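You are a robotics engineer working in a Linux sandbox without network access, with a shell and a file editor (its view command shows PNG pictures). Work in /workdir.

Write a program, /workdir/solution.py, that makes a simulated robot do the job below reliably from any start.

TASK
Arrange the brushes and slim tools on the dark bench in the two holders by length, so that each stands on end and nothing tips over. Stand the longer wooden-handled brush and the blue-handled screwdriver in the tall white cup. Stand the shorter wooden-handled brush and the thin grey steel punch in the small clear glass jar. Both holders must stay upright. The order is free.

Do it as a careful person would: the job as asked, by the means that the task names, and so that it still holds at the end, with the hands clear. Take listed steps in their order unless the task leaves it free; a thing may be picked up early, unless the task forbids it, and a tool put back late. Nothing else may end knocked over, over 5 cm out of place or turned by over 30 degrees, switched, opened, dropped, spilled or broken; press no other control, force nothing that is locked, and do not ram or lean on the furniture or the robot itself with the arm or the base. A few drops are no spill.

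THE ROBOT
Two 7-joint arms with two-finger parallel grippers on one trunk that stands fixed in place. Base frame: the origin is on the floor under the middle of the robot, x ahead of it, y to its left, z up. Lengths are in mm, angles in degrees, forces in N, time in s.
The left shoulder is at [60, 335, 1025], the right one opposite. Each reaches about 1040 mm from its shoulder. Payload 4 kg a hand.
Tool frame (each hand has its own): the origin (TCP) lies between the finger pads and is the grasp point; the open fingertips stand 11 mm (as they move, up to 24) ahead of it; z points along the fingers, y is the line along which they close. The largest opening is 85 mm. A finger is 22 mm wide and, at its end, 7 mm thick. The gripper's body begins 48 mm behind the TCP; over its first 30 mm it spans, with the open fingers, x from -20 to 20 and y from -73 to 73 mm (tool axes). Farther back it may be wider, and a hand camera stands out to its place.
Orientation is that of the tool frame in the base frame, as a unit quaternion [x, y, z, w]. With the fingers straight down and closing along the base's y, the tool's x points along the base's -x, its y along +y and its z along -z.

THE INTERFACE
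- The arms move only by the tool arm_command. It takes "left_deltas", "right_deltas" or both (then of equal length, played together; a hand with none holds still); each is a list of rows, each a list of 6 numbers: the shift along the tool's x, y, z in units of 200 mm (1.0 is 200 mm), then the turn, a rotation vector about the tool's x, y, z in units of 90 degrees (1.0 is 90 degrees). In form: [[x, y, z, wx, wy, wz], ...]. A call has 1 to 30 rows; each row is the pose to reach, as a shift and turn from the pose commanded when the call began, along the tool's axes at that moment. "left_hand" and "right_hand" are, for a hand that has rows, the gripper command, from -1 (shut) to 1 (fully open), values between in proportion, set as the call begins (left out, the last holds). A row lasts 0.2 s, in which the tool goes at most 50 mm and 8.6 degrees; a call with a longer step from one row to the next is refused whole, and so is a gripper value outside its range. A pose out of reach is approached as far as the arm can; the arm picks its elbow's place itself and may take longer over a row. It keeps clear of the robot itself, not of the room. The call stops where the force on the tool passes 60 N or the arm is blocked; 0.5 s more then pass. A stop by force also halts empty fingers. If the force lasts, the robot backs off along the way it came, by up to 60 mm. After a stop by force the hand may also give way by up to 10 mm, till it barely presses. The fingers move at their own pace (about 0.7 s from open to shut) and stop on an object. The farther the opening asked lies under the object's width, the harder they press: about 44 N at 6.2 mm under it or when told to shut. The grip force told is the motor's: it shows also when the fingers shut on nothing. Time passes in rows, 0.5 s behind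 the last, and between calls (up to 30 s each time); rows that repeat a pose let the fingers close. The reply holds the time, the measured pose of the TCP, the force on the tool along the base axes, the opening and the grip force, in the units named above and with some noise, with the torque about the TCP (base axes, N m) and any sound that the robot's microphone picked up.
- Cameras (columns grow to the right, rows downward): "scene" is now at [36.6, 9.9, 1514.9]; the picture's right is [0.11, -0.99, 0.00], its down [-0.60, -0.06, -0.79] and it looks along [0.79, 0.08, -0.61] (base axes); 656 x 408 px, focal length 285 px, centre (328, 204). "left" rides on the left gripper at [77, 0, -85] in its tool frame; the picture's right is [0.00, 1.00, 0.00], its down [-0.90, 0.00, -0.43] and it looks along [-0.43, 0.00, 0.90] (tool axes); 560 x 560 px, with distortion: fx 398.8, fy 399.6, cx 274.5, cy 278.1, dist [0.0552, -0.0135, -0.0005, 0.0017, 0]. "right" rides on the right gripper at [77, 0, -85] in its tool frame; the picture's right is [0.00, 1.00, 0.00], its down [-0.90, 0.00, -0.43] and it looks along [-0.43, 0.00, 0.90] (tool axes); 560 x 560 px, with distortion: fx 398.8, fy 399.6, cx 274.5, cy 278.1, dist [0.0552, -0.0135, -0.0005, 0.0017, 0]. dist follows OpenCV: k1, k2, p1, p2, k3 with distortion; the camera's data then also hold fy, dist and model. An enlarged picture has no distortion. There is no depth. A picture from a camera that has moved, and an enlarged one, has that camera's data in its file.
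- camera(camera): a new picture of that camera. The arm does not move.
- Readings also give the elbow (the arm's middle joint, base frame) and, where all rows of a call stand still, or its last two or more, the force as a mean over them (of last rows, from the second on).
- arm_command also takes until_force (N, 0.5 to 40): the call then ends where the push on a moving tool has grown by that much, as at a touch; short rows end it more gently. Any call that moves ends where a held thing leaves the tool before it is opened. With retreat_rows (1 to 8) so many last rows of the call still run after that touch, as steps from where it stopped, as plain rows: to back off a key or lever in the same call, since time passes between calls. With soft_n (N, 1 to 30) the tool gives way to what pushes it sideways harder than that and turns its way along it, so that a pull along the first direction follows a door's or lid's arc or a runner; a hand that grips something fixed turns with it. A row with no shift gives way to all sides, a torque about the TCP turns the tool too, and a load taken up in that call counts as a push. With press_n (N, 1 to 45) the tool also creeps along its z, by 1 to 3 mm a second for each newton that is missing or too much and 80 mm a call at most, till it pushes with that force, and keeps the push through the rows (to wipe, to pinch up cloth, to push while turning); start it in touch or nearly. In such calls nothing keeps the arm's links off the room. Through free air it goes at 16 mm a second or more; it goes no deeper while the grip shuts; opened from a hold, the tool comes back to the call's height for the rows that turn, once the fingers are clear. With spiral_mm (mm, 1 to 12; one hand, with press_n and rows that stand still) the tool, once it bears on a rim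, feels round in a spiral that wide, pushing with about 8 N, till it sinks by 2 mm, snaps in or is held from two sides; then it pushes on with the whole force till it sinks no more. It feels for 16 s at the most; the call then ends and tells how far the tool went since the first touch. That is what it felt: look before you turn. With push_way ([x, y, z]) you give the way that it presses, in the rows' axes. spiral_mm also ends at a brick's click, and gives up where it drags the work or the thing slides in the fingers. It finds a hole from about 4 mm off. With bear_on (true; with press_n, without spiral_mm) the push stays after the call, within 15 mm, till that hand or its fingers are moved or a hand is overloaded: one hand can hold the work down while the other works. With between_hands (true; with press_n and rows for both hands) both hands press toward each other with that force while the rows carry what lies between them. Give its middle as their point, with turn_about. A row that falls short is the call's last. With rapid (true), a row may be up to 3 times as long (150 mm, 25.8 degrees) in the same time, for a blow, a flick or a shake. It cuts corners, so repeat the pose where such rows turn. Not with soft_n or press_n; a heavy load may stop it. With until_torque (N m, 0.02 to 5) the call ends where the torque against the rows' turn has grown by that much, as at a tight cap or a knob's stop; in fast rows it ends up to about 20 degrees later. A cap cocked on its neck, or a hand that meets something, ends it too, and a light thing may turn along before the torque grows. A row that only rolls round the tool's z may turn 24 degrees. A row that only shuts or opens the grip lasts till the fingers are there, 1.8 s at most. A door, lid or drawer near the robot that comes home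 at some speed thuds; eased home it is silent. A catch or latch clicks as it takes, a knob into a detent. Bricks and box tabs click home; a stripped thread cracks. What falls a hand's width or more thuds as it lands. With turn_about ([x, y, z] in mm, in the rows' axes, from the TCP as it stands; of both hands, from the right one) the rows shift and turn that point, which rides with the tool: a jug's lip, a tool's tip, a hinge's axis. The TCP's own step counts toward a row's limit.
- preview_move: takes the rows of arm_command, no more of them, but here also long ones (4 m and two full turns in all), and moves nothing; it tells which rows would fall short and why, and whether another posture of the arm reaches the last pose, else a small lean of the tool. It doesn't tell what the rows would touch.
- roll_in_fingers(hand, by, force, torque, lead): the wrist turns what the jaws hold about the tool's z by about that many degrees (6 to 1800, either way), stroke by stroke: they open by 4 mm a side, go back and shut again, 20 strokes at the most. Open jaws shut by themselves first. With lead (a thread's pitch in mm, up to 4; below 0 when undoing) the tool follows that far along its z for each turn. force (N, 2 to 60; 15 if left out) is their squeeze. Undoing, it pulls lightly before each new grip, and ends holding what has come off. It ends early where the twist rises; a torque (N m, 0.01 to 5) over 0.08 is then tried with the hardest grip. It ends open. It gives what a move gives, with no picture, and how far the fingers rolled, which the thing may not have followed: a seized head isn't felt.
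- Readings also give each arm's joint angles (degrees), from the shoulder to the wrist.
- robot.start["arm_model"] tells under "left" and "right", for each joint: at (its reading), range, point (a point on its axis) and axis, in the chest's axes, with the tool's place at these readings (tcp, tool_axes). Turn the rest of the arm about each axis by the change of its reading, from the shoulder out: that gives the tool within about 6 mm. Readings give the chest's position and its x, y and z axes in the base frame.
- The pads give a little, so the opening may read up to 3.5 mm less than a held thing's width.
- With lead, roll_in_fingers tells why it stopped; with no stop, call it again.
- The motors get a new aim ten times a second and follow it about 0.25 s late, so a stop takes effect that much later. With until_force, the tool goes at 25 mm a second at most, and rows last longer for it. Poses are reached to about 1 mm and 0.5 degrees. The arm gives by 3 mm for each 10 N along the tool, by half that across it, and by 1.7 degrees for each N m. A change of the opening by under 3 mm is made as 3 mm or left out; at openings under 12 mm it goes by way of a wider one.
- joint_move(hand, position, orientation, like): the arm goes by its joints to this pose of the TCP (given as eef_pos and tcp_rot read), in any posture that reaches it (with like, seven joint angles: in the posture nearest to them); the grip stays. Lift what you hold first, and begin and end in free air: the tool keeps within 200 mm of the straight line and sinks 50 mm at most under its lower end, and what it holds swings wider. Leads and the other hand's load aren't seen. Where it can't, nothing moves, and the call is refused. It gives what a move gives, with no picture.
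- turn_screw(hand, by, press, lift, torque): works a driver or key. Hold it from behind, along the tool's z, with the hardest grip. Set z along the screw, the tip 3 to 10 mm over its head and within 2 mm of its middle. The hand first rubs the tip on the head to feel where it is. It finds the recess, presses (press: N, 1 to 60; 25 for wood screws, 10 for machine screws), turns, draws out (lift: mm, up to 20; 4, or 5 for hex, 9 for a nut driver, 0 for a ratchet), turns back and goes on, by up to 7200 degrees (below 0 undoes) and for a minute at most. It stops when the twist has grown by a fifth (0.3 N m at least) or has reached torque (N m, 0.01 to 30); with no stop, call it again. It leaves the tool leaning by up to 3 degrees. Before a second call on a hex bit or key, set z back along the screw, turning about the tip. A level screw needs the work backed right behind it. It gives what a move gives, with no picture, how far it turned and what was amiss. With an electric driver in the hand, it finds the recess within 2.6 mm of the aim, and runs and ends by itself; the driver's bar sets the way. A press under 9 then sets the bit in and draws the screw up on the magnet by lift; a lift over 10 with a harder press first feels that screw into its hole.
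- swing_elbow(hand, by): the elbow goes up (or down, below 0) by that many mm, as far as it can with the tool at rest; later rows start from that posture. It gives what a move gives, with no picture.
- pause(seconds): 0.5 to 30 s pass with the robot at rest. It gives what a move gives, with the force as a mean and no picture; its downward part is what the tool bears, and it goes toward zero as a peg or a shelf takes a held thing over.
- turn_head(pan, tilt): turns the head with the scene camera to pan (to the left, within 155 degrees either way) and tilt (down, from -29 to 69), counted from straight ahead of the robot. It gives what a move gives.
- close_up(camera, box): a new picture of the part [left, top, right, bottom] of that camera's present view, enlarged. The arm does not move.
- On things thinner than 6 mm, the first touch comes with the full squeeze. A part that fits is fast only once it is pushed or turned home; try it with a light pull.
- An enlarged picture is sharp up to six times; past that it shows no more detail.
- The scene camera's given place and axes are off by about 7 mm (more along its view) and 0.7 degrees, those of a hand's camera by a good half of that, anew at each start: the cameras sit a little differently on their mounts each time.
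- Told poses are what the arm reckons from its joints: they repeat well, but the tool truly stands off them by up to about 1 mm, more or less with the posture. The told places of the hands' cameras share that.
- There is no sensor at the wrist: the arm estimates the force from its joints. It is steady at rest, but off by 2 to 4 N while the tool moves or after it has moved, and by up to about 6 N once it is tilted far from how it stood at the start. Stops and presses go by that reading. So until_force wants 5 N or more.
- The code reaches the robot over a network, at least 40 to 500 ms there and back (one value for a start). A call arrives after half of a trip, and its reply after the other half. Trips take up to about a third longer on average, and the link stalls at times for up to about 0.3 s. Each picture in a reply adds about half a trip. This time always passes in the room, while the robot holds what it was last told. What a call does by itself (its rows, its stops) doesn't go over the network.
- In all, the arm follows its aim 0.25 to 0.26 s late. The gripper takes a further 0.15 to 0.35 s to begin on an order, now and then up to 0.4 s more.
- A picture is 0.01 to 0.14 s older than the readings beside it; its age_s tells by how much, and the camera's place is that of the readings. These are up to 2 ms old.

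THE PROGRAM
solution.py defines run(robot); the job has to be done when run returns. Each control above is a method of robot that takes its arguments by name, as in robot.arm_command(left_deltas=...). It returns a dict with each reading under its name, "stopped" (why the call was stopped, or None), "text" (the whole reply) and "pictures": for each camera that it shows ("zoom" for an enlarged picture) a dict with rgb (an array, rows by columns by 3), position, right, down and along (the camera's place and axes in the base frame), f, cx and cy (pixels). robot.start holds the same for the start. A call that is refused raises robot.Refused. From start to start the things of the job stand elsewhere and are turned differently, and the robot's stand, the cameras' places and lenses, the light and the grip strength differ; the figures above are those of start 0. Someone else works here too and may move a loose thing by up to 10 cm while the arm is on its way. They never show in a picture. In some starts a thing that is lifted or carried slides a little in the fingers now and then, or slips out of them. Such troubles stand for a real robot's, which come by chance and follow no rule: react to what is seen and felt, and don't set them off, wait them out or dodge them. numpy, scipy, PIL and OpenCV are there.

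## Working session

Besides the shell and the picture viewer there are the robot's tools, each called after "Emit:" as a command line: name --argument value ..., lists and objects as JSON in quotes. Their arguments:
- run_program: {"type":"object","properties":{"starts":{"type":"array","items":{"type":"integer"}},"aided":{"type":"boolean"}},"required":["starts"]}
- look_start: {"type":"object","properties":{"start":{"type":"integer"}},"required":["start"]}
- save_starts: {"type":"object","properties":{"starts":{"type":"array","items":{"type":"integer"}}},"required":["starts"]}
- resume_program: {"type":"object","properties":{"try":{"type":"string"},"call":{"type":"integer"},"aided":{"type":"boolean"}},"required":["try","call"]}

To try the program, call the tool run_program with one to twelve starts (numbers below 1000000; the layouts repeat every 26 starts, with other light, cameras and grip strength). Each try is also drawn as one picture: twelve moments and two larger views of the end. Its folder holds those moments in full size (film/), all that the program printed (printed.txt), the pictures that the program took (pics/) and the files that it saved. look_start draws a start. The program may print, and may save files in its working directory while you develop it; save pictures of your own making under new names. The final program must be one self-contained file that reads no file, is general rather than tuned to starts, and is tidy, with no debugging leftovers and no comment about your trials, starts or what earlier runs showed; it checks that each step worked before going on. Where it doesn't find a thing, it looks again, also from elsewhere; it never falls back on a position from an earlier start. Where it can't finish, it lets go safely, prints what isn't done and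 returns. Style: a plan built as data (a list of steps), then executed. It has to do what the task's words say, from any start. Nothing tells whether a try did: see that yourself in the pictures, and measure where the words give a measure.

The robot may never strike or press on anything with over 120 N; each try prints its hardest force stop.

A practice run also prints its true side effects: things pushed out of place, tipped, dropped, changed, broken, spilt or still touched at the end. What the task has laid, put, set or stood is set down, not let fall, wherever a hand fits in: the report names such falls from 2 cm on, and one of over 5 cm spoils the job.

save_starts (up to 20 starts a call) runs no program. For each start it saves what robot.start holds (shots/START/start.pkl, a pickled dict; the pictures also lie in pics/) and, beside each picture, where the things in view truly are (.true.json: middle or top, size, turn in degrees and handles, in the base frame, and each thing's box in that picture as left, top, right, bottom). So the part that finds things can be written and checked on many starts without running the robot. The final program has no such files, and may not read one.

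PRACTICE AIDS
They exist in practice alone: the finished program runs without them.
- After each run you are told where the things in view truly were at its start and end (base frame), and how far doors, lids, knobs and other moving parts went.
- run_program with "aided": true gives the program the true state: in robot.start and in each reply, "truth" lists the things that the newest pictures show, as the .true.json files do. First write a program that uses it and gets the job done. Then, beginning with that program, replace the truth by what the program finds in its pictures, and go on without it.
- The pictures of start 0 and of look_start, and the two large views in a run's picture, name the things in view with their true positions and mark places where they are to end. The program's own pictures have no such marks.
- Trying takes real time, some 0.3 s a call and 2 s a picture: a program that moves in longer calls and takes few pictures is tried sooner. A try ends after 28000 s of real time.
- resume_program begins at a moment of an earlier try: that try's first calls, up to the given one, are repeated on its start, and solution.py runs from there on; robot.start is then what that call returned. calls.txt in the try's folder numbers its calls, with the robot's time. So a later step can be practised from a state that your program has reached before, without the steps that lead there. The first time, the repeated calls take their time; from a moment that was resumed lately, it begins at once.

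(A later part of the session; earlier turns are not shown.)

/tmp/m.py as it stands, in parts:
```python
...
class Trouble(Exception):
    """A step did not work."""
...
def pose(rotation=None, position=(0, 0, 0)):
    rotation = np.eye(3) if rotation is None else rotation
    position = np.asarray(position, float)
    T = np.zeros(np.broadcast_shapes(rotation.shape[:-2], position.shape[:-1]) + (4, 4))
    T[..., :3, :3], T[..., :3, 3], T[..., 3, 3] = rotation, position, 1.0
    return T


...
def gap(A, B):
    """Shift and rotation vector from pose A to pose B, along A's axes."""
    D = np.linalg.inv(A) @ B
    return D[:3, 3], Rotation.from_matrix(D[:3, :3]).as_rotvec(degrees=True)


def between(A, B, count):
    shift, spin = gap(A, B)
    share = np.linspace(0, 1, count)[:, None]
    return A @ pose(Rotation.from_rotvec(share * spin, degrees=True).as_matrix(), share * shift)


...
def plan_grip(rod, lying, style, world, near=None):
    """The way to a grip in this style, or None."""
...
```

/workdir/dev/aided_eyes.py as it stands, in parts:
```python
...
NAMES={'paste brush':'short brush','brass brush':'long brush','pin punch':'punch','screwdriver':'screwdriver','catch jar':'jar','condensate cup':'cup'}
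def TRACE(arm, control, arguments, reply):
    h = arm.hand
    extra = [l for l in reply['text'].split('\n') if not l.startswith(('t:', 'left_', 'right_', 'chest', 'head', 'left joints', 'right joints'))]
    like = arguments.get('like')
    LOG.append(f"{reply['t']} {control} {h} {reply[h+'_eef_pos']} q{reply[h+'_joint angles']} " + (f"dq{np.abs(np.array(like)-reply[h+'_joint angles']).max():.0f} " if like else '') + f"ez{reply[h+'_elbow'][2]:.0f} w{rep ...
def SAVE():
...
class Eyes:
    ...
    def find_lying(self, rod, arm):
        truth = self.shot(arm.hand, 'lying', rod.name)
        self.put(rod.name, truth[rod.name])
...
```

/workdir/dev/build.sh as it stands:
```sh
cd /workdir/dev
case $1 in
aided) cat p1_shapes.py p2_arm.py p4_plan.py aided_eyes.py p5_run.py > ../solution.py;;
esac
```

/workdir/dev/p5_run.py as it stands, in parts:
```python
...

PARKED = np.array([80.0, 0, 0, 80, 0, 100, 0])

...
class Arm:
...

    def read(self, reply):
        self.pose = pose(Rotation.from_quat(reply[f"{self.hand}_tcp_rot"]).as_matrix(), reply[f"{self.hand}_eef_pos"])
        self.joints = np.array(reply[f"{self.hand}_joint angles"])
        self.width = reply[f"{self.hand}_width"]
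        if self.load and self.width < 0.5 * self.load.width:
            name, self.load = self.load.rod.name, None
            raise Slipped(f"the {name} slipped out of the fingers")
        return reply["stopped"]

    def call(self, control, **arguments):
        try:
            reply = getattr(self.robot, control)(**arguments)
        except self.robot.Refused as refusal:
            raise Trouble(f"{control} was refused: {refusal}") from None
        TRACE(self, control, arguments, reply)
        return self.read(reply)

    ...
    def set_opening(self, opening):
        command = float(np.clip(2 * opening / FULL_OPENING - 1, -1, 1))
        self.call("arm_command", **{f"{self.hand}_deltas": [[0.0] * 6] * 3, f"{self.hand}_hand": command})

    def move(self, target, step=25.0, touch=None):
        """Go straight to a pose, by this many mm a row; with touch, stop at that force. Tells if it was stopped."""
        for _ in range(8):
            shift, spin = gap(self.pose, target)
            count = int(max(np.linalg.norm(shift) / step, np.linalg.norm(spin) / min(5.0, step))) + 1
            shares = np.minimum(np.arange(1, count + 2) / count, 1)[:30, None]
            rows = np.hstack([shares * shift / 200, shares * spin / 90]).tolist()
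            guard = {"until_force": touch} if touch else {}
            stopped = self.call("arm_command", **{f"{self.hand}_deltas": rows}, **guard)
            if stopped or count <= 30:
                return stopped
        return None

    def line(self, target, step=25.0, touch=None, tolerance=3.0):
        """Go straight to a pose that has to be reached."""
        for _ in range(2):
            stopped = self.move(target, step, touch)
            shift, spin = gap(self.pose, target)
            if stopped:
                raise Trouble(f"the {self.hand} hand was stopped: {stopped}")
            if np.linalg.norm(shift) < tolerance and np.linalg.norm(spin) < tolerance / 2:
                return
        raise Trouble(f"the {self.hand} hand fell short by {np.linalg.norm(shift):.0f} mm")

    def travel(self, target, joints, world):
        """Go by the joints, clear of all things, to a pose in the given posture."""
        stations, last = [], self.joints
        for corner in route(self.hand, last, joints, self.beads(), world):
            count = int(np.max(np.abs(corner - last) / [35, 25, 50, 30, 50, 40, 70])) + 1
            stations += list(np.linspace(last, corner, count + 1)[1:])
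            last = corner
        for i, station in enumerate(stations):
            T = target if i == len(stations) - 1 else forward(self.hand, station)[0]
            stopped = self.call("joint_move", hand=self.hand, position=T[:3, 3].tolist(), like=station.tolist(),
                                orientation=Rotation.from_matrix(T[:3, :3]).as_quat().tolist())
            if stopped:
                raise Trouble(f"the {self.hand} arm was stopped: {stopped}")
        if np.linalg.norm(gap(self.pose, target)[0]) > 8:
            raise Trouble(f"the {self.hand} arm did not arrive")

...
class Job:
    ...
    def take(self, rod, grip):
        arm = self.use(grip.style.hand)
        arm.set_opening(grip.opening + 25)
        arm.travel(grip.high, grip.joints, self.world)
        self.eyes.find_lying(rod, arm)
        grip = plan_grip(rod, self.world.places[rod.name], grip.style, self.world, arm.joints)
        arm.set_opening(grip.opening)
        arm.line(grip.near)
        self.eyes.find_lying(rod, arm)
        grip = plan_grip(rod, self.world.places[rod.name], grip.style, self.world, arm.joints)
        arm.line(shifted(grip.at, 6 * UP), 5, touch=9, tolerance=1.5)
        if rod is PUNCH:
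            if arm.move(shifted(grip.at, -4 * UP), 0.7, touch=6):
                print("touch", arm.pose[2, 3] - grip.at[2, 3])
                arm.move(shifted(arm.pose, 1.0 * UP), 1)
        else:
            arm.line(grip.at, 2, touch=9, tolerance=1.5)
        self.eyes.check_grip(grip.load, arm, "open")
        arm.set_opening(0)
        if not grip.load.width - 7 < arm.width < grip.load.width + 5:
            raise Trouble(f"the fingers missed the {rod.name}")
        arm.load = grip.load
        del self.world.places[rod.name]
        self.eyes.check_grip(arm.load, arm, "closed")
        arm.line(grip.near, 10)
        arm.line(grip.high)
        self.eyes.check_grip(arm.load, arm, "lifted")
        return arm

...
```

```bash
cd /workdir; cut -c1-260 runs/007_start1/trace.txt; cat > dev/ds.py <<'EOF'
import pickle,cv2,numpy as np
from PIL import Image
def load(run):
    import glob
    D=pickle.load(open(glob.glob(f'/workdir/runs/{run:03d}_*/data.pkl')[0],'rb'))
    for d in D: d['pic']['rgb']=cv2.imdecode(d['pic']['rgb'],1)
    return D
def sheet(ims,cols,path='/workdir/v/a.png',h=400):
    ims=[cv2.resize(i,(int(i.shape[1]*h/i.shape[0]),h),interpolation=cv2.INTER_AREA) for i in ims]
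    rows=[np.hstack(ims[i:i+cols]) for i in range(0,len(ims),cols)]; W=max(r.shape[1] for r in rows)
    Image.fromarray(np.vstack([np.pad(r,((0,0),(0,W-r.shape[1]),(0,0))) for r in rows])).save(path)
EOF
cd dev; python3 -c "
from ds import *
D=load(7)
for d in D: print(d['kind'],d['truth'].get('short brush',{}).get('centre'))
sheet([d['pic']['rgb'] for d in D],3)"
```

```text
2.6 joint_move left [410.9, 295.1, 1199.8] q[3.9, 6.3, -1.8, 71.5, 0.2, 102.3, 109.1] dq2 ez1443 w85.2 gf0.0 F[-0.3, 1.6, -0.6] 
5.4 joint_move left [373.5, 463.7, 1196.9] q[-23.8, 4.7, -0.6, 73.9, 0.1, 101.7, 73.2] dq2 ez1444 w85.2 gf0.1 F[0.8, 0.5, -0.6] 
8.2 joint_move left [263.2, 586.9, 1194.4] q[-47.8, 2.5, 4.1, 76.7, 0.1, 100.9, 36.7] dq5 ez1445 w85.2 gf0.0 F[0.9, 2.5, -0.4] 
11.0 joint_move left [113.8, 640.0, 1191.1] q[-60.9, 0.1, 19.8, 79.8, -0.1, 100.1, 0.4] dq20 ez1446 w85.2 gf0.1 F[0.0, 1.7, 0.0] 
13.8 joint_move right [366.6, -328.0, 1225.4] q[13.4, 0.2, 13.7, 73.3, -0.3, 106.4, 115.4] dq14 ez1446 w85.2 gf0.0 F[-0.2, 1.0, -0.3] 
16.8 joint_move right [337.7, -469.7, 1213.9] q[-0.9, 0.2, 26.8, 75.5, -0.4, 104.4, 77.7] dq27 ez1446 w85.2 gf0.0 F[1.2, 0.4, -0.3] 
20.1 joint_move right [246.2, -581.9, 1203.0] q[-14.9, -0.1, 39.4, 77.8, 0.0, 102.5, 39.3] dq39 ez1446 w85.2 gf0.0 F[1.5, -0.5, -0.8] 
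23.9 joint_move right [113.0, -640.2, 1191.0] q[-28.7, -0.9, 51.7, 80.5, 0.6, 100.0, 0.4] dq52 ez1446 w85.2 gf0.1 F[0.6, 0.6, 0.9] 
--- picture 0 wide None
--- picture 1 tile None
--- picture 2 tile None
26.6 arm_command right [113.3, -640.2, 1191.0] q[-28.7, -0.9, 51.6, 80.5, 0.6, 100.0, 0.4] ez1446 w85.2 gf0.0 F[0.6, 0.5, 0.9] 
29.6 joint_move right [531.3, -550.8, 1177.0] q[-3.0, 21.8, 27.3, 58.8, -0.4, 89.3, 1.4] dq2 ez1414 w85.2 gf0.0 F[1.1, 0.0, -1.1] 
31.7 joint_move right [718.8, -59.5, 1073.5] q[22.8, 45.1, 1.2, 37.0, -0.6, 78.6, 0.5] dq1 ez1322 w85.2 gf0.1 F[1.8, 0.7, -2.4] 
--- picture 3 holder jar
36.6 joint_move right [638.5, -455.9, 1135.0] q[-11.6, 30.2, 1.6, 51.0, -0.8, 85.9, 1.1] dq1 ez1388 w85.2 gf0.0 F[1.5, -0.6, -0.8] 
39.1 joint_move right [375.8, -660.7, 1175.2] q[-44.8, 15.4, 2.9, 65.0, -1.3, 93.2, 1.5] dq2 ez1430 w85.2 gf0.1 F[0.6, 0.2, -1.5] 
42.3 joint_move right [114.3, -640.0, 1190.6] q[-72.0, 0.4, 8.5, 79.6, -0.2, 99.9, 0.7] dq8 ez1446 w85.2 gf0.0 F[1.2, 0.6, 0.4] 
44.2 arm_command left [114.1, 640.0, 1191.1] q[-60.8, 0.1, 19.7, 79.8, 0.0, 100.1, 0.4] ez1446 w55.2 gf0.1 F[1.1, 0.8, 1.8] 
46.6 joint_move left [256.5, 621.0, 1146.3] q[-35.0, 6.2, 14.1, 82.6, 8.9, 93.7, -27.3] dq2 ez1443 w55.2 gf0.1 F[1.0, 1.8, -0.2] 
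49.2 joint_move left [393.6, 524.2, 1104.3] q[-8.6, 12.0, 7.7, 85.8, 18.4, 87.5, -56.3] dq3 ez1436 w55.2 gf0.0 F[0.7, 0.5, 0.9] 
51.6 joint_move left [479.8, 352.5, 1063.1] q[20.7, 17.7, 5.3, 89.0, 26.7, 80.9, -84.2] dq1 ez1425 w55.2 gf0.1 F[0.5, 1.1, 1.0] 
54.1 joint_move left [468.7, 134.1, 1019.0] q[48.5, 23.5, 0.5, 92.5, 35.7, 74.3, -113.2] dq1 ez1411 w55.2 gf0.0 F[-0.1, 2.0, 1.6] 
--- picture 4 lying short brush
56.3 arm_command left [468.9, 134.6, 1019.3] q[48.4, 23.4, 0.5, 92.5, 35.6, 74.3, -113.1] ez1411 w30.4 gf0.0 F[-0.2, 2.2, 1.7] 
58.2 arm_command left [469.4, 135.5, 928.6] q[49.3, 30.2, 1.9, 100.8, 38.8, 61.9, -122.0] ez1388 w30.4 gf0.0 F[0.9, 2.7, 0.7] 
--- picture 5 lying short brush
61.6 arm_command left [479.7, 98.2, 909.6] q[51.5, 36.2, 2.3, 93.7, 37.1, 64.5, -124.5] ez1364 w30.4 gf0.5 F[-0.1, 2.0, 3.7] ["stopped in row 11 (left hand): the force on the tool changed by as much as was asked; the commanded pose now lies on the row's line, 
wide [506.0, 182.0, 872.0]
tile [506.0, 182.0, 872.0]
tile [506.0, 182.0, 872.0]
holder [506.0, 182.0, 872.0]
lying [506.0, 182.0, 872.0]
lying [520.0, 126.0, 872.0]
```

View /workdir/v/a.png

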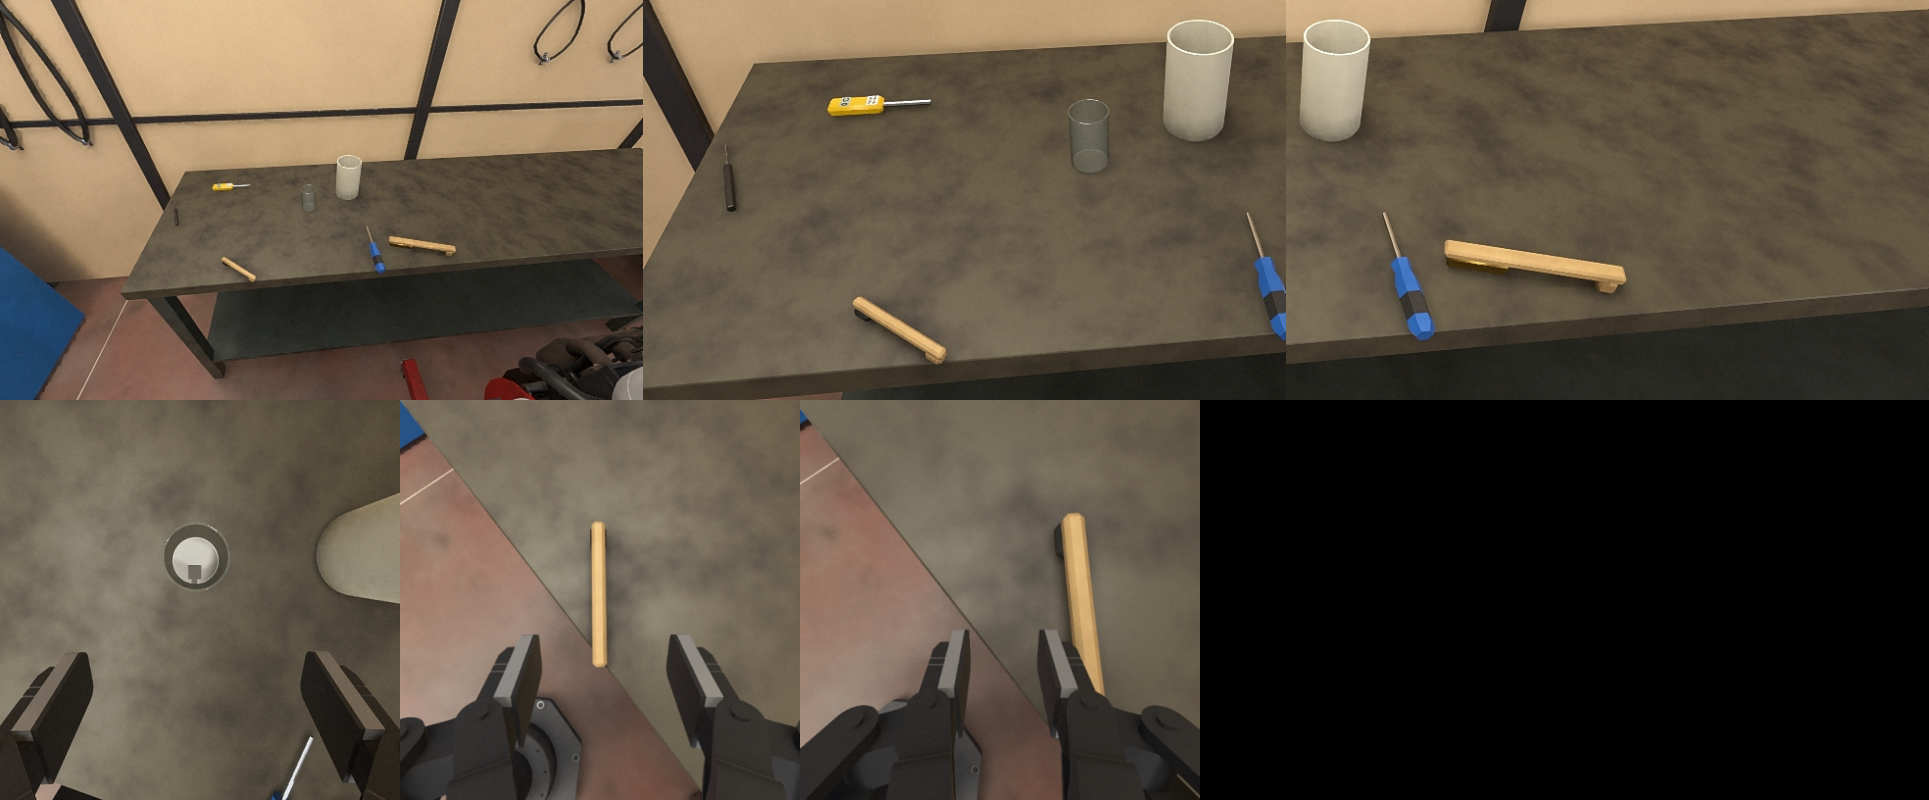

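```bash
cd /workdir
python3 - <<'EOF'
s=open('dev/p5_run.py').read()
s=s.replace("""        arm.line(grip.near)
        self.eyes.find_lying(rod, arm)
        grip = plan_grip(rod, self.world.places[rod.name], grip.style, self.world, arm.joints)
""","""        for _ in range(4):
            arm.line(grip.near)
            self.eyes.find_lying(rod, arm)
            grip = plan_grip(rod, self.world.places[rod.name], grip.style, self.world, arm.joints)
            if np.linalg.norm(gap(arm.pose, grip.near)[0]) < 4:
                break
            print("moved", rod.name)
""").replace("PARKED = np.array([80.0, 0, 0, 80, 0, 100, 0])","PARKED = np.array([85.0, 6, 0, 76, 0, 98, 0])")
open('dev/p5_run.py','w').write(s)
EOF
sh dev/build.sh aided
```

```text
(no output)
```

Emit:
run_program --starts '[1]' --aided true

```text
start 1: the program crashed; ended at 91 s after 45 calls; force stops 0; side effects: paste brush is still touched; picture: runs/008_start1/film.png
truly, at the start (base frame, mm): paste brush middle [506.0, 182.0, 872.0], turned 52.0 degrees; catch jar middle [768.0, -40.0, 905.0], turned 105.0 degrees; pin punch middle [784.0, 448.0, 865.0], turned 21.0 degrees; brass brush middle [535.0, -380.0, 875.0], turned 72.0 degrees; condensate cup middle [840.0, -198.0, 935.0], turned 173.0 degrees; screwdriver middle [548.0, -231.0, 872.0], turned 0.0 degrees
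truly, at the end (base frame, mm): paste brush middle [767.0, -42.0, 1028.0], turned 141.0 degrees; catch jar middle [768.0, -40.0, 905.0], turned 105.0 degrees; brass brush middle [535.0, -380.0, 875.0], turned 72.0 degrees; condensate cup middle [840.0, -198.0, 935.0], turned 173.0 degrees; screwdriver middle [548.0, -231.0, 872.0], turned 0.0 degrees; frost tester middle [920.0, 268.0, 869.0], turned 0.0 degrees
short brush Style(hand='left', foot=1, tilt=35, skew=0, middle=False)
   open    off [-0.1  0.3 -0.2] w 30.4 yaw 52.0 tilt 0 z [860.0, 884.0]
   closed  off [ 0.5 -0.4 -0.4] w 12.0 yaw 52.0 tilt 1 z [860.0, 884.0]
   lifted  off [-0.2 -1.  -0. ] w 12.0 yaw 52.0 tilt 1 z [990.0, 1014.0]
   look    off [-0.1 -1.   0. ] w 12.0 yaw 3.0 tilt 21 z [1022.0, 1075.0]
Traceback (most recent call last):
  File "solution.py", line 915, in run
    job.stand(rod, holder)
    ~~~~~~~~~^^^^^^^^^^^^^
  File "solution.py", line 895, in stand
    arm.line(way.hover, 15, tolerance=1.5)
    ~~~~~~~~^^^^^^^^^^^^^^^^^^^^^^^^^^^^^^
  File "solution.py", line 775, in line
    raise Trouble(f"the {self.hand} hand fell short by {np.linalg.norm(shift):.0f} mm")
<run_path>.Trouble: the left hand fell short by 2 mm
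```

```bash
cd /workdir; tail -n +20 runs/008_start1/trace.txt | cut -c1-200
```

```text
43.0 joint_move right [298.2, -719.6, 1165.3] q[-59.1, 16.5, -0.7, 65.2, 0.4, 93.4, 0.6] dq1 ez1428 w85.2 gf0.1 F[0.6, 0.9, -1.2] 
45.2 joint_move right [91.1, -689.0, 1178.2] q[-81.2, 6.5, 4.7, 75.2, -0.4, 98.2, 0.7] dq5 ez1443 w85.2 gf0.0 F[0.6, -0.5, -1.9] 
47.2 arm_command left [91.1, 688.9, 1177.8] q[-80.0, 6.7, 6.1, 75.2, -0.6, 98.4, 1.1] ez1443 w55.2 gf0.1 F[0.8, 0.2, 0.3] 
49.8 joint_move left [256.9, 661.7, 1131.4] q[-50.3, 11.5, 2.3, 78.7, 8.9, 92.7, -27.6] dq2 ez1437 w55.2 gf0.1 F[1.0, 1.0, 0.5] 
52.2 joint_move left [404.2, 547.9, 1089.8] q[-18.7, 15.7, 0.2, 83.0, 18.2, 87.1, -56.1] dq3 ez1430 w55.2 gf0.1 F[0.2, 1.6, 1.6] 
54.9 joint_move left [488.9, 361.5, 1053.1] q[15.7, 19.3, 1.6, 88.1, 26.7, 80.1, -84.1] dq1 ez1422 w55.2 gf0.0 F[1.0, 1.7, 0.8] 
57.3 joint_move left [469.4, 134.6, 1019.1] q[48.0, 23.4, -0.1, 92.6, 35.9, 74.3, -113.2] dq1 ez1411 w55.2 gf0.2 F[-0.6, 3.2, 1.6] 
--- picture 4 lying short brush
59.5 arm_command left [469.5, 135.1, 1019.5] q[47.9, 23.3, -0.1, 92.6, 35.8, 74.2, -113.1] ez1411 w30.4 gf0.0 F[-0.7, 3.4, 1.3] 
61.3 arm_command left [468.5, 134.6, 928.9] q[49.0, 30.2, 1.3, 100.6, 38.8, 62.3, -122.5] ez1388 w30.4 gf0.1 F[0.2, 2.5, 1.5] 
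--- picture 5 lying short brush
64.2 arm_command left [468.7, 134.9, 894.8] q[49.5, 33.5, 2.2, 102.8, 40.3, 57.8, -126.0] ez1376 w30.4 gf0.0 F[0.7, 2.1, 2.0] 
65.8 arm_command left [469.4, 134.6, 889.3] q[49.6, 34.1, 2.4, 102.9, 40.5, 57.2, -126.4] ez1373 w30.4 gf0.0 F[0.3, 2.6, 2.2] 
--- picture 6 open short brush
68.0 arm_command left [469.5, 134.5, 889.6] q[49.6, 34.1, 2.4, 102.9, 40.5, 57.1, -126.4] ez1373 w12.0 gf31.8 F[0.0, 2.4, 2.3] 
--- picture 7 closed short brush
70.2 arm_command left [468.9, 135.1, 929.0] q[49.2, 30.2, 1.8, 100.6, 38.6, 62.1, -122.1] ez1388 w12.0 gf31.7 F[-0.1, 2.8, 0.8] 
72.0 arm_command left [468.5, 134.4, 1019.3] q[48.9, 23.4, 1.1, 92.6, 35.4, 74.2, -112.9] ez1411 w12.0 gf32.3 F[0.5, 1.8, 0.7] 
--- picture 8 lifted short brush
76.0 joint_move left [661.3, -1.2, 1052.5] q[47.0, 39.3, -0.5, 68.3, 52.8, 62.8, -68.0] dq1 ez1350 w12.0 gf32.5 F[-0.4, 4.7, 0.4] 
--- picture 9 holder jar
80.2 joint_move left [678.0, -12.5, 1064.0] q[46.5, 38.9, -0.2, 68.4, 54.5, 58.5, -12.5] dq1 ez1352 w12.0 gf31.6 F[-0.3, 2.3, 1.0] 
84.0 joint_move left [693.6, -30.4, 1076.9] q[45.8, 39.1, -0.7, 66.9, 55.9, 55.2, 42.8] dq1 ez1351 w12.0 gf31.9 F[-1.2, 2.3, 1.0] 
87.8 joint_move left [706.7, -47.9, 1089.4] q[45.5, 39.3, -0.9, 65.9, 57.6, 51.7, 98.6] dq1 ez1350 w12.0 gf31.8 F[-0.7, 3.1, 0.2] 
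89.4 arm_command left [750.7, -41.1, 1091.1] q[41.4, 42.9, -2.0, 59.1, 55.9, 50.4, 103.8] ez1333 w12.0 gf31.5 F[-0.5, 2.3, 0.5] 
90.6 arm_command left [750.9, -43.4, 1089.0] q[41.7, 43.8, -2.1, 57.5, 55.4, 51.9, 104.7] ez1329 w12.0 gf31.7 F[-0.4, 2.6, -0.8] 
```

```bash
cd /workdir; python3 - <<'EOF'
s=open('dev/p5_run.py').read()
s=s.replace("""    def read(self, reply):
        self.pose = pose(Rotation.from_quat(reply[f"{self.hand}_tcp_rot"]).as_matrix(), reply[f"{self.hand}_eef_pos"])
""","""    def read(self, reply, aim=None):
        self.pose = pose(Rotation.from_quat(reply[f"{self.hand}_tcp_rot"]).as_matrix(), reply[f"{self.hand}_eef_pos"])
        self.aim = aim if aim is not None and not reply["stopped"] and self.is_at(aim) else self.pose
""").replace("""    def call(self, control, **arguments):""","""    def is_at(self, target, tolerance=3.0):
        shift, spin = gap(self.pose, target)
        return np.linalg.norm(shift) < tolerance and np.linalg.norm(spin) < tolerance / 2

    def call(self, control, aim, **arguments):""").replace("""        TRACE(self, control, arguments, reply)
        return self.read(reply)""","""        TRACE(self, control, arguments, reply, aim)
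        return self.read(reply, aim)""").replace("""self.call("arm_command", **{f"{self.hand}_deltas": [[0.0] * 6] * 3""","""self.call("arm_command", self.aim, **{f"{self.hand}_deltas": [[0.0] * 6] * 3""").replace("""            shift, spin = gap(self.pose, target)
            count =""","""            shift, spin = gap(self.aim, target)
            count =""").replace("""            stopped = self.call("arm_command", **{f"{self.hand}_deltas": rows}, **guard)""","""            aim = between(self.aim, target, count + 1)[min(count, 30)]
            stopped = self.call("arm_command", aim, **{f"{self.hand}_deltas": rows}, **guard)""").replace("""            shift, spin = gap(self.pose, target)
            if stopped:
                raise Trouble(f"the {self.hand} hand was stopped: {stopped}")
            if np.linalg.norm(shift) < tolerance and np.linalg.norm(spin) < tolerance / 2:
                return
        raise Trouble(f"the {self.hand} hand fell short by {np.linalg.norm(shift):.0f} mm")""","""            if stopped:
                raise Trouble(f"the {self.hand} hand was stopped: {stopped}")
            if self.is_at(target):
                return
        raise Trouble(f"the {self.hand} hand fell short of its aim")""").replace("""self.call("joint_move", hand""","""self.call("joint_move", T, hand""").replace(", tolerance=1.5","").replace("touch=None, tolerance=3.0","touch=None")
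open('dev/p5_run.py','w').write(s)
s=open('dev/aided_eyes.py').read()
s=s.replace("def TRACE(arm, control, arguments, reply):","def TRACE(arm, control, arguments, reply, aim):").replace("""{reply[h+'_eef_pos']} q""","""{reply[h+'_eef_pos']} e{(reply[h+'_eef_pos']-aim[:3,3]).round(1)} q""")
open('dev/aided_eyes.py','w').write(s)
EOF
sh dev/build.sh aided
```

```text
(no output)
```

Emit:
run_program --starts '[1]' --aided true

```text
start 1: the program ran to its end; ended at 402 s after 193 calls; force stops 0; side effects: none; picture: runs/009_start1/film.png
truly, at the start (base frame, mm): paste brush middle [506.0, 182.0, 872.0], turned 52.0 degrees; catch jar middle [768.0, -40.0, 905.0], turned 105.0 degrees; pin punch middle [784.0, 448.0, 865.0], turned 21.0 degrees; brass brush middle [535.0, -380.0, 875.0], turned 72.0 degrees; condensate cup middle [840.0, -198.0, 935.0], turned 173.0 degrees; screwdriver middle [548.0, -231.0, 872.0], turned 0.0 degrees
truly, at the end (base frame, mm): paste brush middle [784.0, -39.0, 930.0], turned -176.0 degrees; catch jar middle [768.0, -40.0, 905.0], turned 105.0 degrees; pin punch middle [762.0, -35.0, 928.0], turned -70.0 degrees; brass brush middle [871.0, -204.0, 960.0], turned 167.0 degrees; condensate cup middle [841.0, -198.0, 935.0], turned 173.0 degrees; screwdriver middle [838.0, -195.0, 948.0], turned -141.0 degrees
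86992479555
   rest    off [0.4 2.  1.3] w 12.0 yaw 9.0 tilt 95 z [864.0, 1004.0]
   away    off [ 59.7  -9.8 -62.4] w 22.0 yaw -70.0 tilt 94 z [862.0, 995.0]
long brush Style(hand='right', foot=1, tilt=35, skew=0, middle=False)
   open    off [ 0.5 -0.3 -0.5] w 40.4 yaw 72.0 tilt 0 z [860.0, 890.0]
   closed  off [ 0.6 -0.3 -0.4] w 22.0 yaw 72.0 tilt 0 z [860.0, 890.0]
   lifted  off [ 0.7 -0.5 -0.8] w 22.0 yaw 72.0 tilt 0 z [989.0, 1019.0]
   look    off [ 0.2 -0.3 -0.8] w 22.0 yaw 4.0 tilt 20 z [1078.0, 1152.0]
   hover   off [ 0.7 -0.5 -0.5] w 22.0 yaw 26.0 tilt 90 z [1024.0, 1224.0]
   deep    off [ 0.9 -0.  -1.6] w 22.0 yaw 34.0 tilt 90 z [874.0, 1074.0]
floor stopped in row 18 (right hand): the force on the tool changed by as much as was asked; the commanded pose now lies on the row's line, as far along as the tool got -2.2986410470000465 slack 24.500000000000036
   rest    off [ 0.3 -0.  -1.2] w 22.0 yaw 162.0 tilt 83 z [862.0, 1064.0]
   away    off [ 52.7   0.1 -59.7] w 32.0 yaw 165.0 tilt 83 z [862.0, 1064.0]
   in holder long brush [868.0, -205.0, 963.0] 165.0 83 [862.0, 1064.0] expected [ 867. -205.  963.]
screwdriver Style(hand='right', foot=1, tilt=18, skew=0, middle=False)
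   open    off [-0.2  0.1  0.1] w 46.0 yaw 0.0 tilt 0 z [860.0, 884.0]
   closed  off [-0.2  0.1 -0.1] w 27.9 yaw 0.0 tilt 0 z [860.0, 884.0]
   lifted  off [0.2 0.1 0.2] w 27.9 yaw 0.0 tilt 0 z [990.0, 1014.0]
   look    off [0.1 0.  0.2] w 27.9 yaw 35.0 tilt 33 z [1077.0, 1190.0]
   in holder long brush [868.0, -205.0, 963.0] 165.0 83 [862.0, 1064.0] expected [ 867. -205.  963.]
   hover   off [-0.4  0.3  0.4] w 27.9 yaw -32.0 tilt 90 z [1025.0, 1205.0]
   deep    off [-0.4  0.1 -0. ] w 27.9 yaw -38.0 tilt 90 z [875.0, 1056.0]
floor stopped in row 16 (right hand): the force on the tool changed by as much as was asked; the commanded pose now lies on the row's line, as far along as the tool got -3.2132062187088195 slack 11.3384189395683
   rest    off [-1.2  0.2  0.1] w 27.9 yaw 5.0 tilt 93 z [863.0, 1046.0]
   away    off [ 42.5  12.2 -79.3] w 38.0 yaw -141.0 tilt 71 z [858.0, 1037.0]
   in holder short brush [784.0, -39.0, 930.0] -176.0 82 [864.0, 996.0] expected [784. -38. 931.]
   in holder punch [762.0, -35.0, 928.0] -70.0 94 [862.0, 995.0] expected [754. -44. 935.]
   in holder long brush [871.0, -204.0, 960.0] 167.0 76 [860.0, 1061.0] expected [ 867. -205.  963.]
   in holder screwdriver [838.0, -195.0, 948.0] -141.0 71 [858.0, 1037.0] expected [ 820. -200.  954.]
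```

```bash
cd /workdir; head -22 runs/009_start1/printed.txt | cut -c1-170 | sed 's/stopped in row.*got/T/'; grep -A14 -n "hover punch" runs/009_start1/trace.txt | cut -c1-190
```

```text
short brush Style(hand='left', foot=1, tilt=35, skew=0, middle=False)
   open    off [0.4 0.2 0.4] w 30.4 yaw 52.0 tilt 0 z [860.0, 884.0]
   closed  off [ 1.1 -0.5  0.1] w 12.0 yaw 52.0 tilt 1 z [860.0, 884.0]
   lifted  off [ 0.3 -0.7 -0.5] w 12.0 yaw 52.0 tilt 1 z [990.0, 1014.0]
   look    off [ 0.6 -1.6  0.2] w 12.0 yaw 3.0 tilt 21 z [1022.0, 1075.0]
   hover   off [0.7 1.9 0.3] w 12.0 yaw -66.0 tilt 90 z [964.0, 1094.0]
   deep    off [1.3 1.8 1.4] w 12.0 yaw -65.0 tilt 90 z [873.0, 1004.0]
floor T -1
   rest    off [1.6 1.7 0.7] w 12.0 yaw -173.0 tilt 83 z [864.0, 996.0]
   away    off [ 55.7   2.  -36. ] w 22.0 yaw 8.0 tilt 102 z [864.0, 996.0]
   in holder short brush [762.0, -42.0, 930.0] 8.0 102 [864.0, 996.0] expected [784. -38. 931.]
punch Style(hand='left', foot=1, tilt=35, skew=0, middle=False)
   open    off [-0.   0.5  1.3] w 30.4 yaw 21.0 tilt 0 z [860.0, 870.0]
   closed  off [-0.6 -1.7  0.3] w 12.0 yaw 21.0 tilt 1 z [860.0, 870.0]
   lifted  off [-0.2 -1.4  1.2] w 12.0 yaw 21.0 tilt 1 z [990.0, 1001.0]
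   look    off [-0.2 -1.8  2. ] w 12.0 yaw -22.0 tilt 21 z [1023.0, 1065.0]
   in holder short brush [762.0, -42.0, 930.0] 8.0 102 [864.0, 996.0] expected [784. -38. 931.]
   hover   off [-0.3  1.9  1.7] w 12.0 yaw -45.0 tilt 90 z [965.0, 1105.0]
   deep    off [-0.1  2.   0.8] w 12.0 yaw -43.0 tilt 90 z [875.0, 1015.0]
floor None -2.5001700616521703 slack 6.9247986992479555
   rest    off [0.4 2.  1.3] w 12.0 yaw 9.0 tilt 95 z [864.0, 1004.0]
   away    off [ 59.7  -9.8 -62.4] w 22.0 yaw -70.0 tilt 94 z [862.0, 995.0]
89:--- picture 21 hover punch
90-191.4 arm_command left [734.5, -38.6, 1002.2] e[-0.4 -0.  -0.2] q[31.2, 39.9, -9.0, 83.3, 83.6, 25.0, 86.3] ez1348 w12.0 gf30.9 F[-1.2, 2.3, 0.3] 
91---- picture 22 deep punch
92-193.7 arm_command left [726.6, -40.8, 997.2] e[-0.  -0.  -0.1] q[35.7, 40.0, -4.3, 88.1, 100.7, 26.2, 67.8] ez1348 w12.0 gf31.8 F[-1.0, 1.8, 1.0] 
93-198.0 arm_command left [727.1, -40.8, 989.8] e[ 0.5 -0.   5.5] q[35.7, 40.7, -4.4, 88.7, 104.4, 26.7, 63.9] ez1344 w12.0 gf31.5 F[-1.9, 1.8, 6.5] 
94---- picture 23 rest punch
95-200.7 arm_command left [727.0, -40.8, 989.8] e[-0.1  0.   0. ] q[35.7, 40.7, -4.4, 88.8, 104.6, 26.8, 63.7] ez1344 w22.0 gf0.1 F[-1.6, 2.1, 1.5] 
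96-203.7 arm_command left [666.9, -29.8, 1033.1] e[-0.4  0.  -4.7] q[38.1, 31.3, -5.6, 96.5, 96.4, 29.2, 70.1] ez1385 w22.0 gf0.1 F[-0.4, 2.7, 0.3] 
97-204.9 arm_command left [667.8, -29.9, 1037.6] e[ 0.5 -0.1 -0.2] q[38.2, 31.1, -5.5, 96.4, 96.7, 29.4, 70.0] ez1385 w22.0 gf0.0 F[-1.5, 2.4, -0.1] 
98---- picture 24 away punch
99-207.8 joint_move left [710.1, 428.5, 1108.4] e[-0.4  0.5  0.1] q[7.6, 24.7, -2.7, 91.2, 71.8, 45.4, 53.5] dq1 ez1407 w22.0 gf0.1 F[0.5, 2.9, 1.4] 
100-210.4 joint_move left [474.3, 716.7, 1127.4] e[-1.   0.5 -0.3] q[-24.2, 18.7, -2.7, 85.9, 48.3, 63.0, 35.7] dq1 ez1423 w22.0 gf0.1 F[1.4, 2.5, 2.2] 
101-212.9 joint_move left [223.1, 758.5, 1136.2] e[0.  0.  0.3] q[-54.3, 12.7, -0.8, 80.5, 24.1, 80.6, 18.3] dq1 ez1435 w22.0 gf0.1 F[1.1, 2.8, 1.1] 
102-215.1 joint_move left [91.2, 688.6, 1177.7] e[ 0.2 -0.4 -0.1] q[-80.9, 6.6, 5.1, 75.3, -0.5, 98.2, 0.8] dq5 ez1443 w22.0 gf0.1 F[-0.7, 2.1, 1.0] 
103-216.5 arm_command right [91.3, -688.4, 1177.6] e[ 0.3  0.6 -0.2] q[-81.4, 6.4, 4.5, 75.5, -0.6, 98.0, 1.0] ez1443 w85.2 gf0.0 F[0.7, 0.8, 0.3] 
```

```bash
cd /workdir/dev; python3 -c "
from ds import *
D=load(9)
print([(i,d['kind'],d['name']) for i,d in enumerate(D)])
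sheet([d['pic']['rgb'] for d in D if d['camera']!='scene' and d['kind'] not in('open',)][11:35]+[D[-2]['pic']['rgb'],D[-1]['pic']['rgb']],6,h=320)"
```

```text
[(0, 'wide', None), (1, 'tile', None), (2, 'tile', None), (3, 'holder', 'jar'), (4, 'lying', 'short brush'), (5, 'lying', 'short brush'), (6, 'open', 'short brush'), (7, 'closed', 'short brush'), (8, 'lifted', 'short brush'), (9, 'holder', 'jar'), (10, 'hover', 'short brush'), (11, 'deep', 'short brush'), (12, 'rest', 'short brush'), (13, 'away', 'short brush'), (14, 'holder', 'jar'), (15, 'lying', 'punch'), (16, 'lying', 'punch'), (17, 'open', 'punch'), (18, 'closed', 'punch'), (19, 'lifted', 'punch'), (20, 'holder', 'jar'), (21, 'hover', 'punch'), (22, 'deep', 'punch'), (23, 'rest', 'punch'), (24, 'away', 'punch'), (25, 'holder', 'cup'), (26, 'lying', 'long brush'), (27, 'lying', 'long brush'), (28, 'open', 'long brush'), (29, 'closed', 'long brush'), (30, 'lifted', 'long brush'), (31, 'holder', 'cup'), (32, 'hover', 'long brush'), (33, 'deep', 'long brush'), (34, 'rest', 'long brush'), (35, 'away', 'long brush'), (36, 'holder', 'cup'), (37, 'lying', 'screwdriver'), (38, 'lying', 'screwdriver'), (39, 'open', 'screwdriver'), (40, 'closed', 'screwdriver'), (41, 'lifted', 'screwdriver'), (42, 'holder', 'cup'), (43, 'hover', 'screwdriver'), (44, 'deep', 'screwdriver'), (45, 'rest', 'screwdriver'), (46, 'away', 'screwdriver'), (47, 'holder', 'jar'), (48, 'holder', 'cup'), (49, 'wide', None), (50, 'end', 'cup'), (51, 'end', 'jar')]
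```

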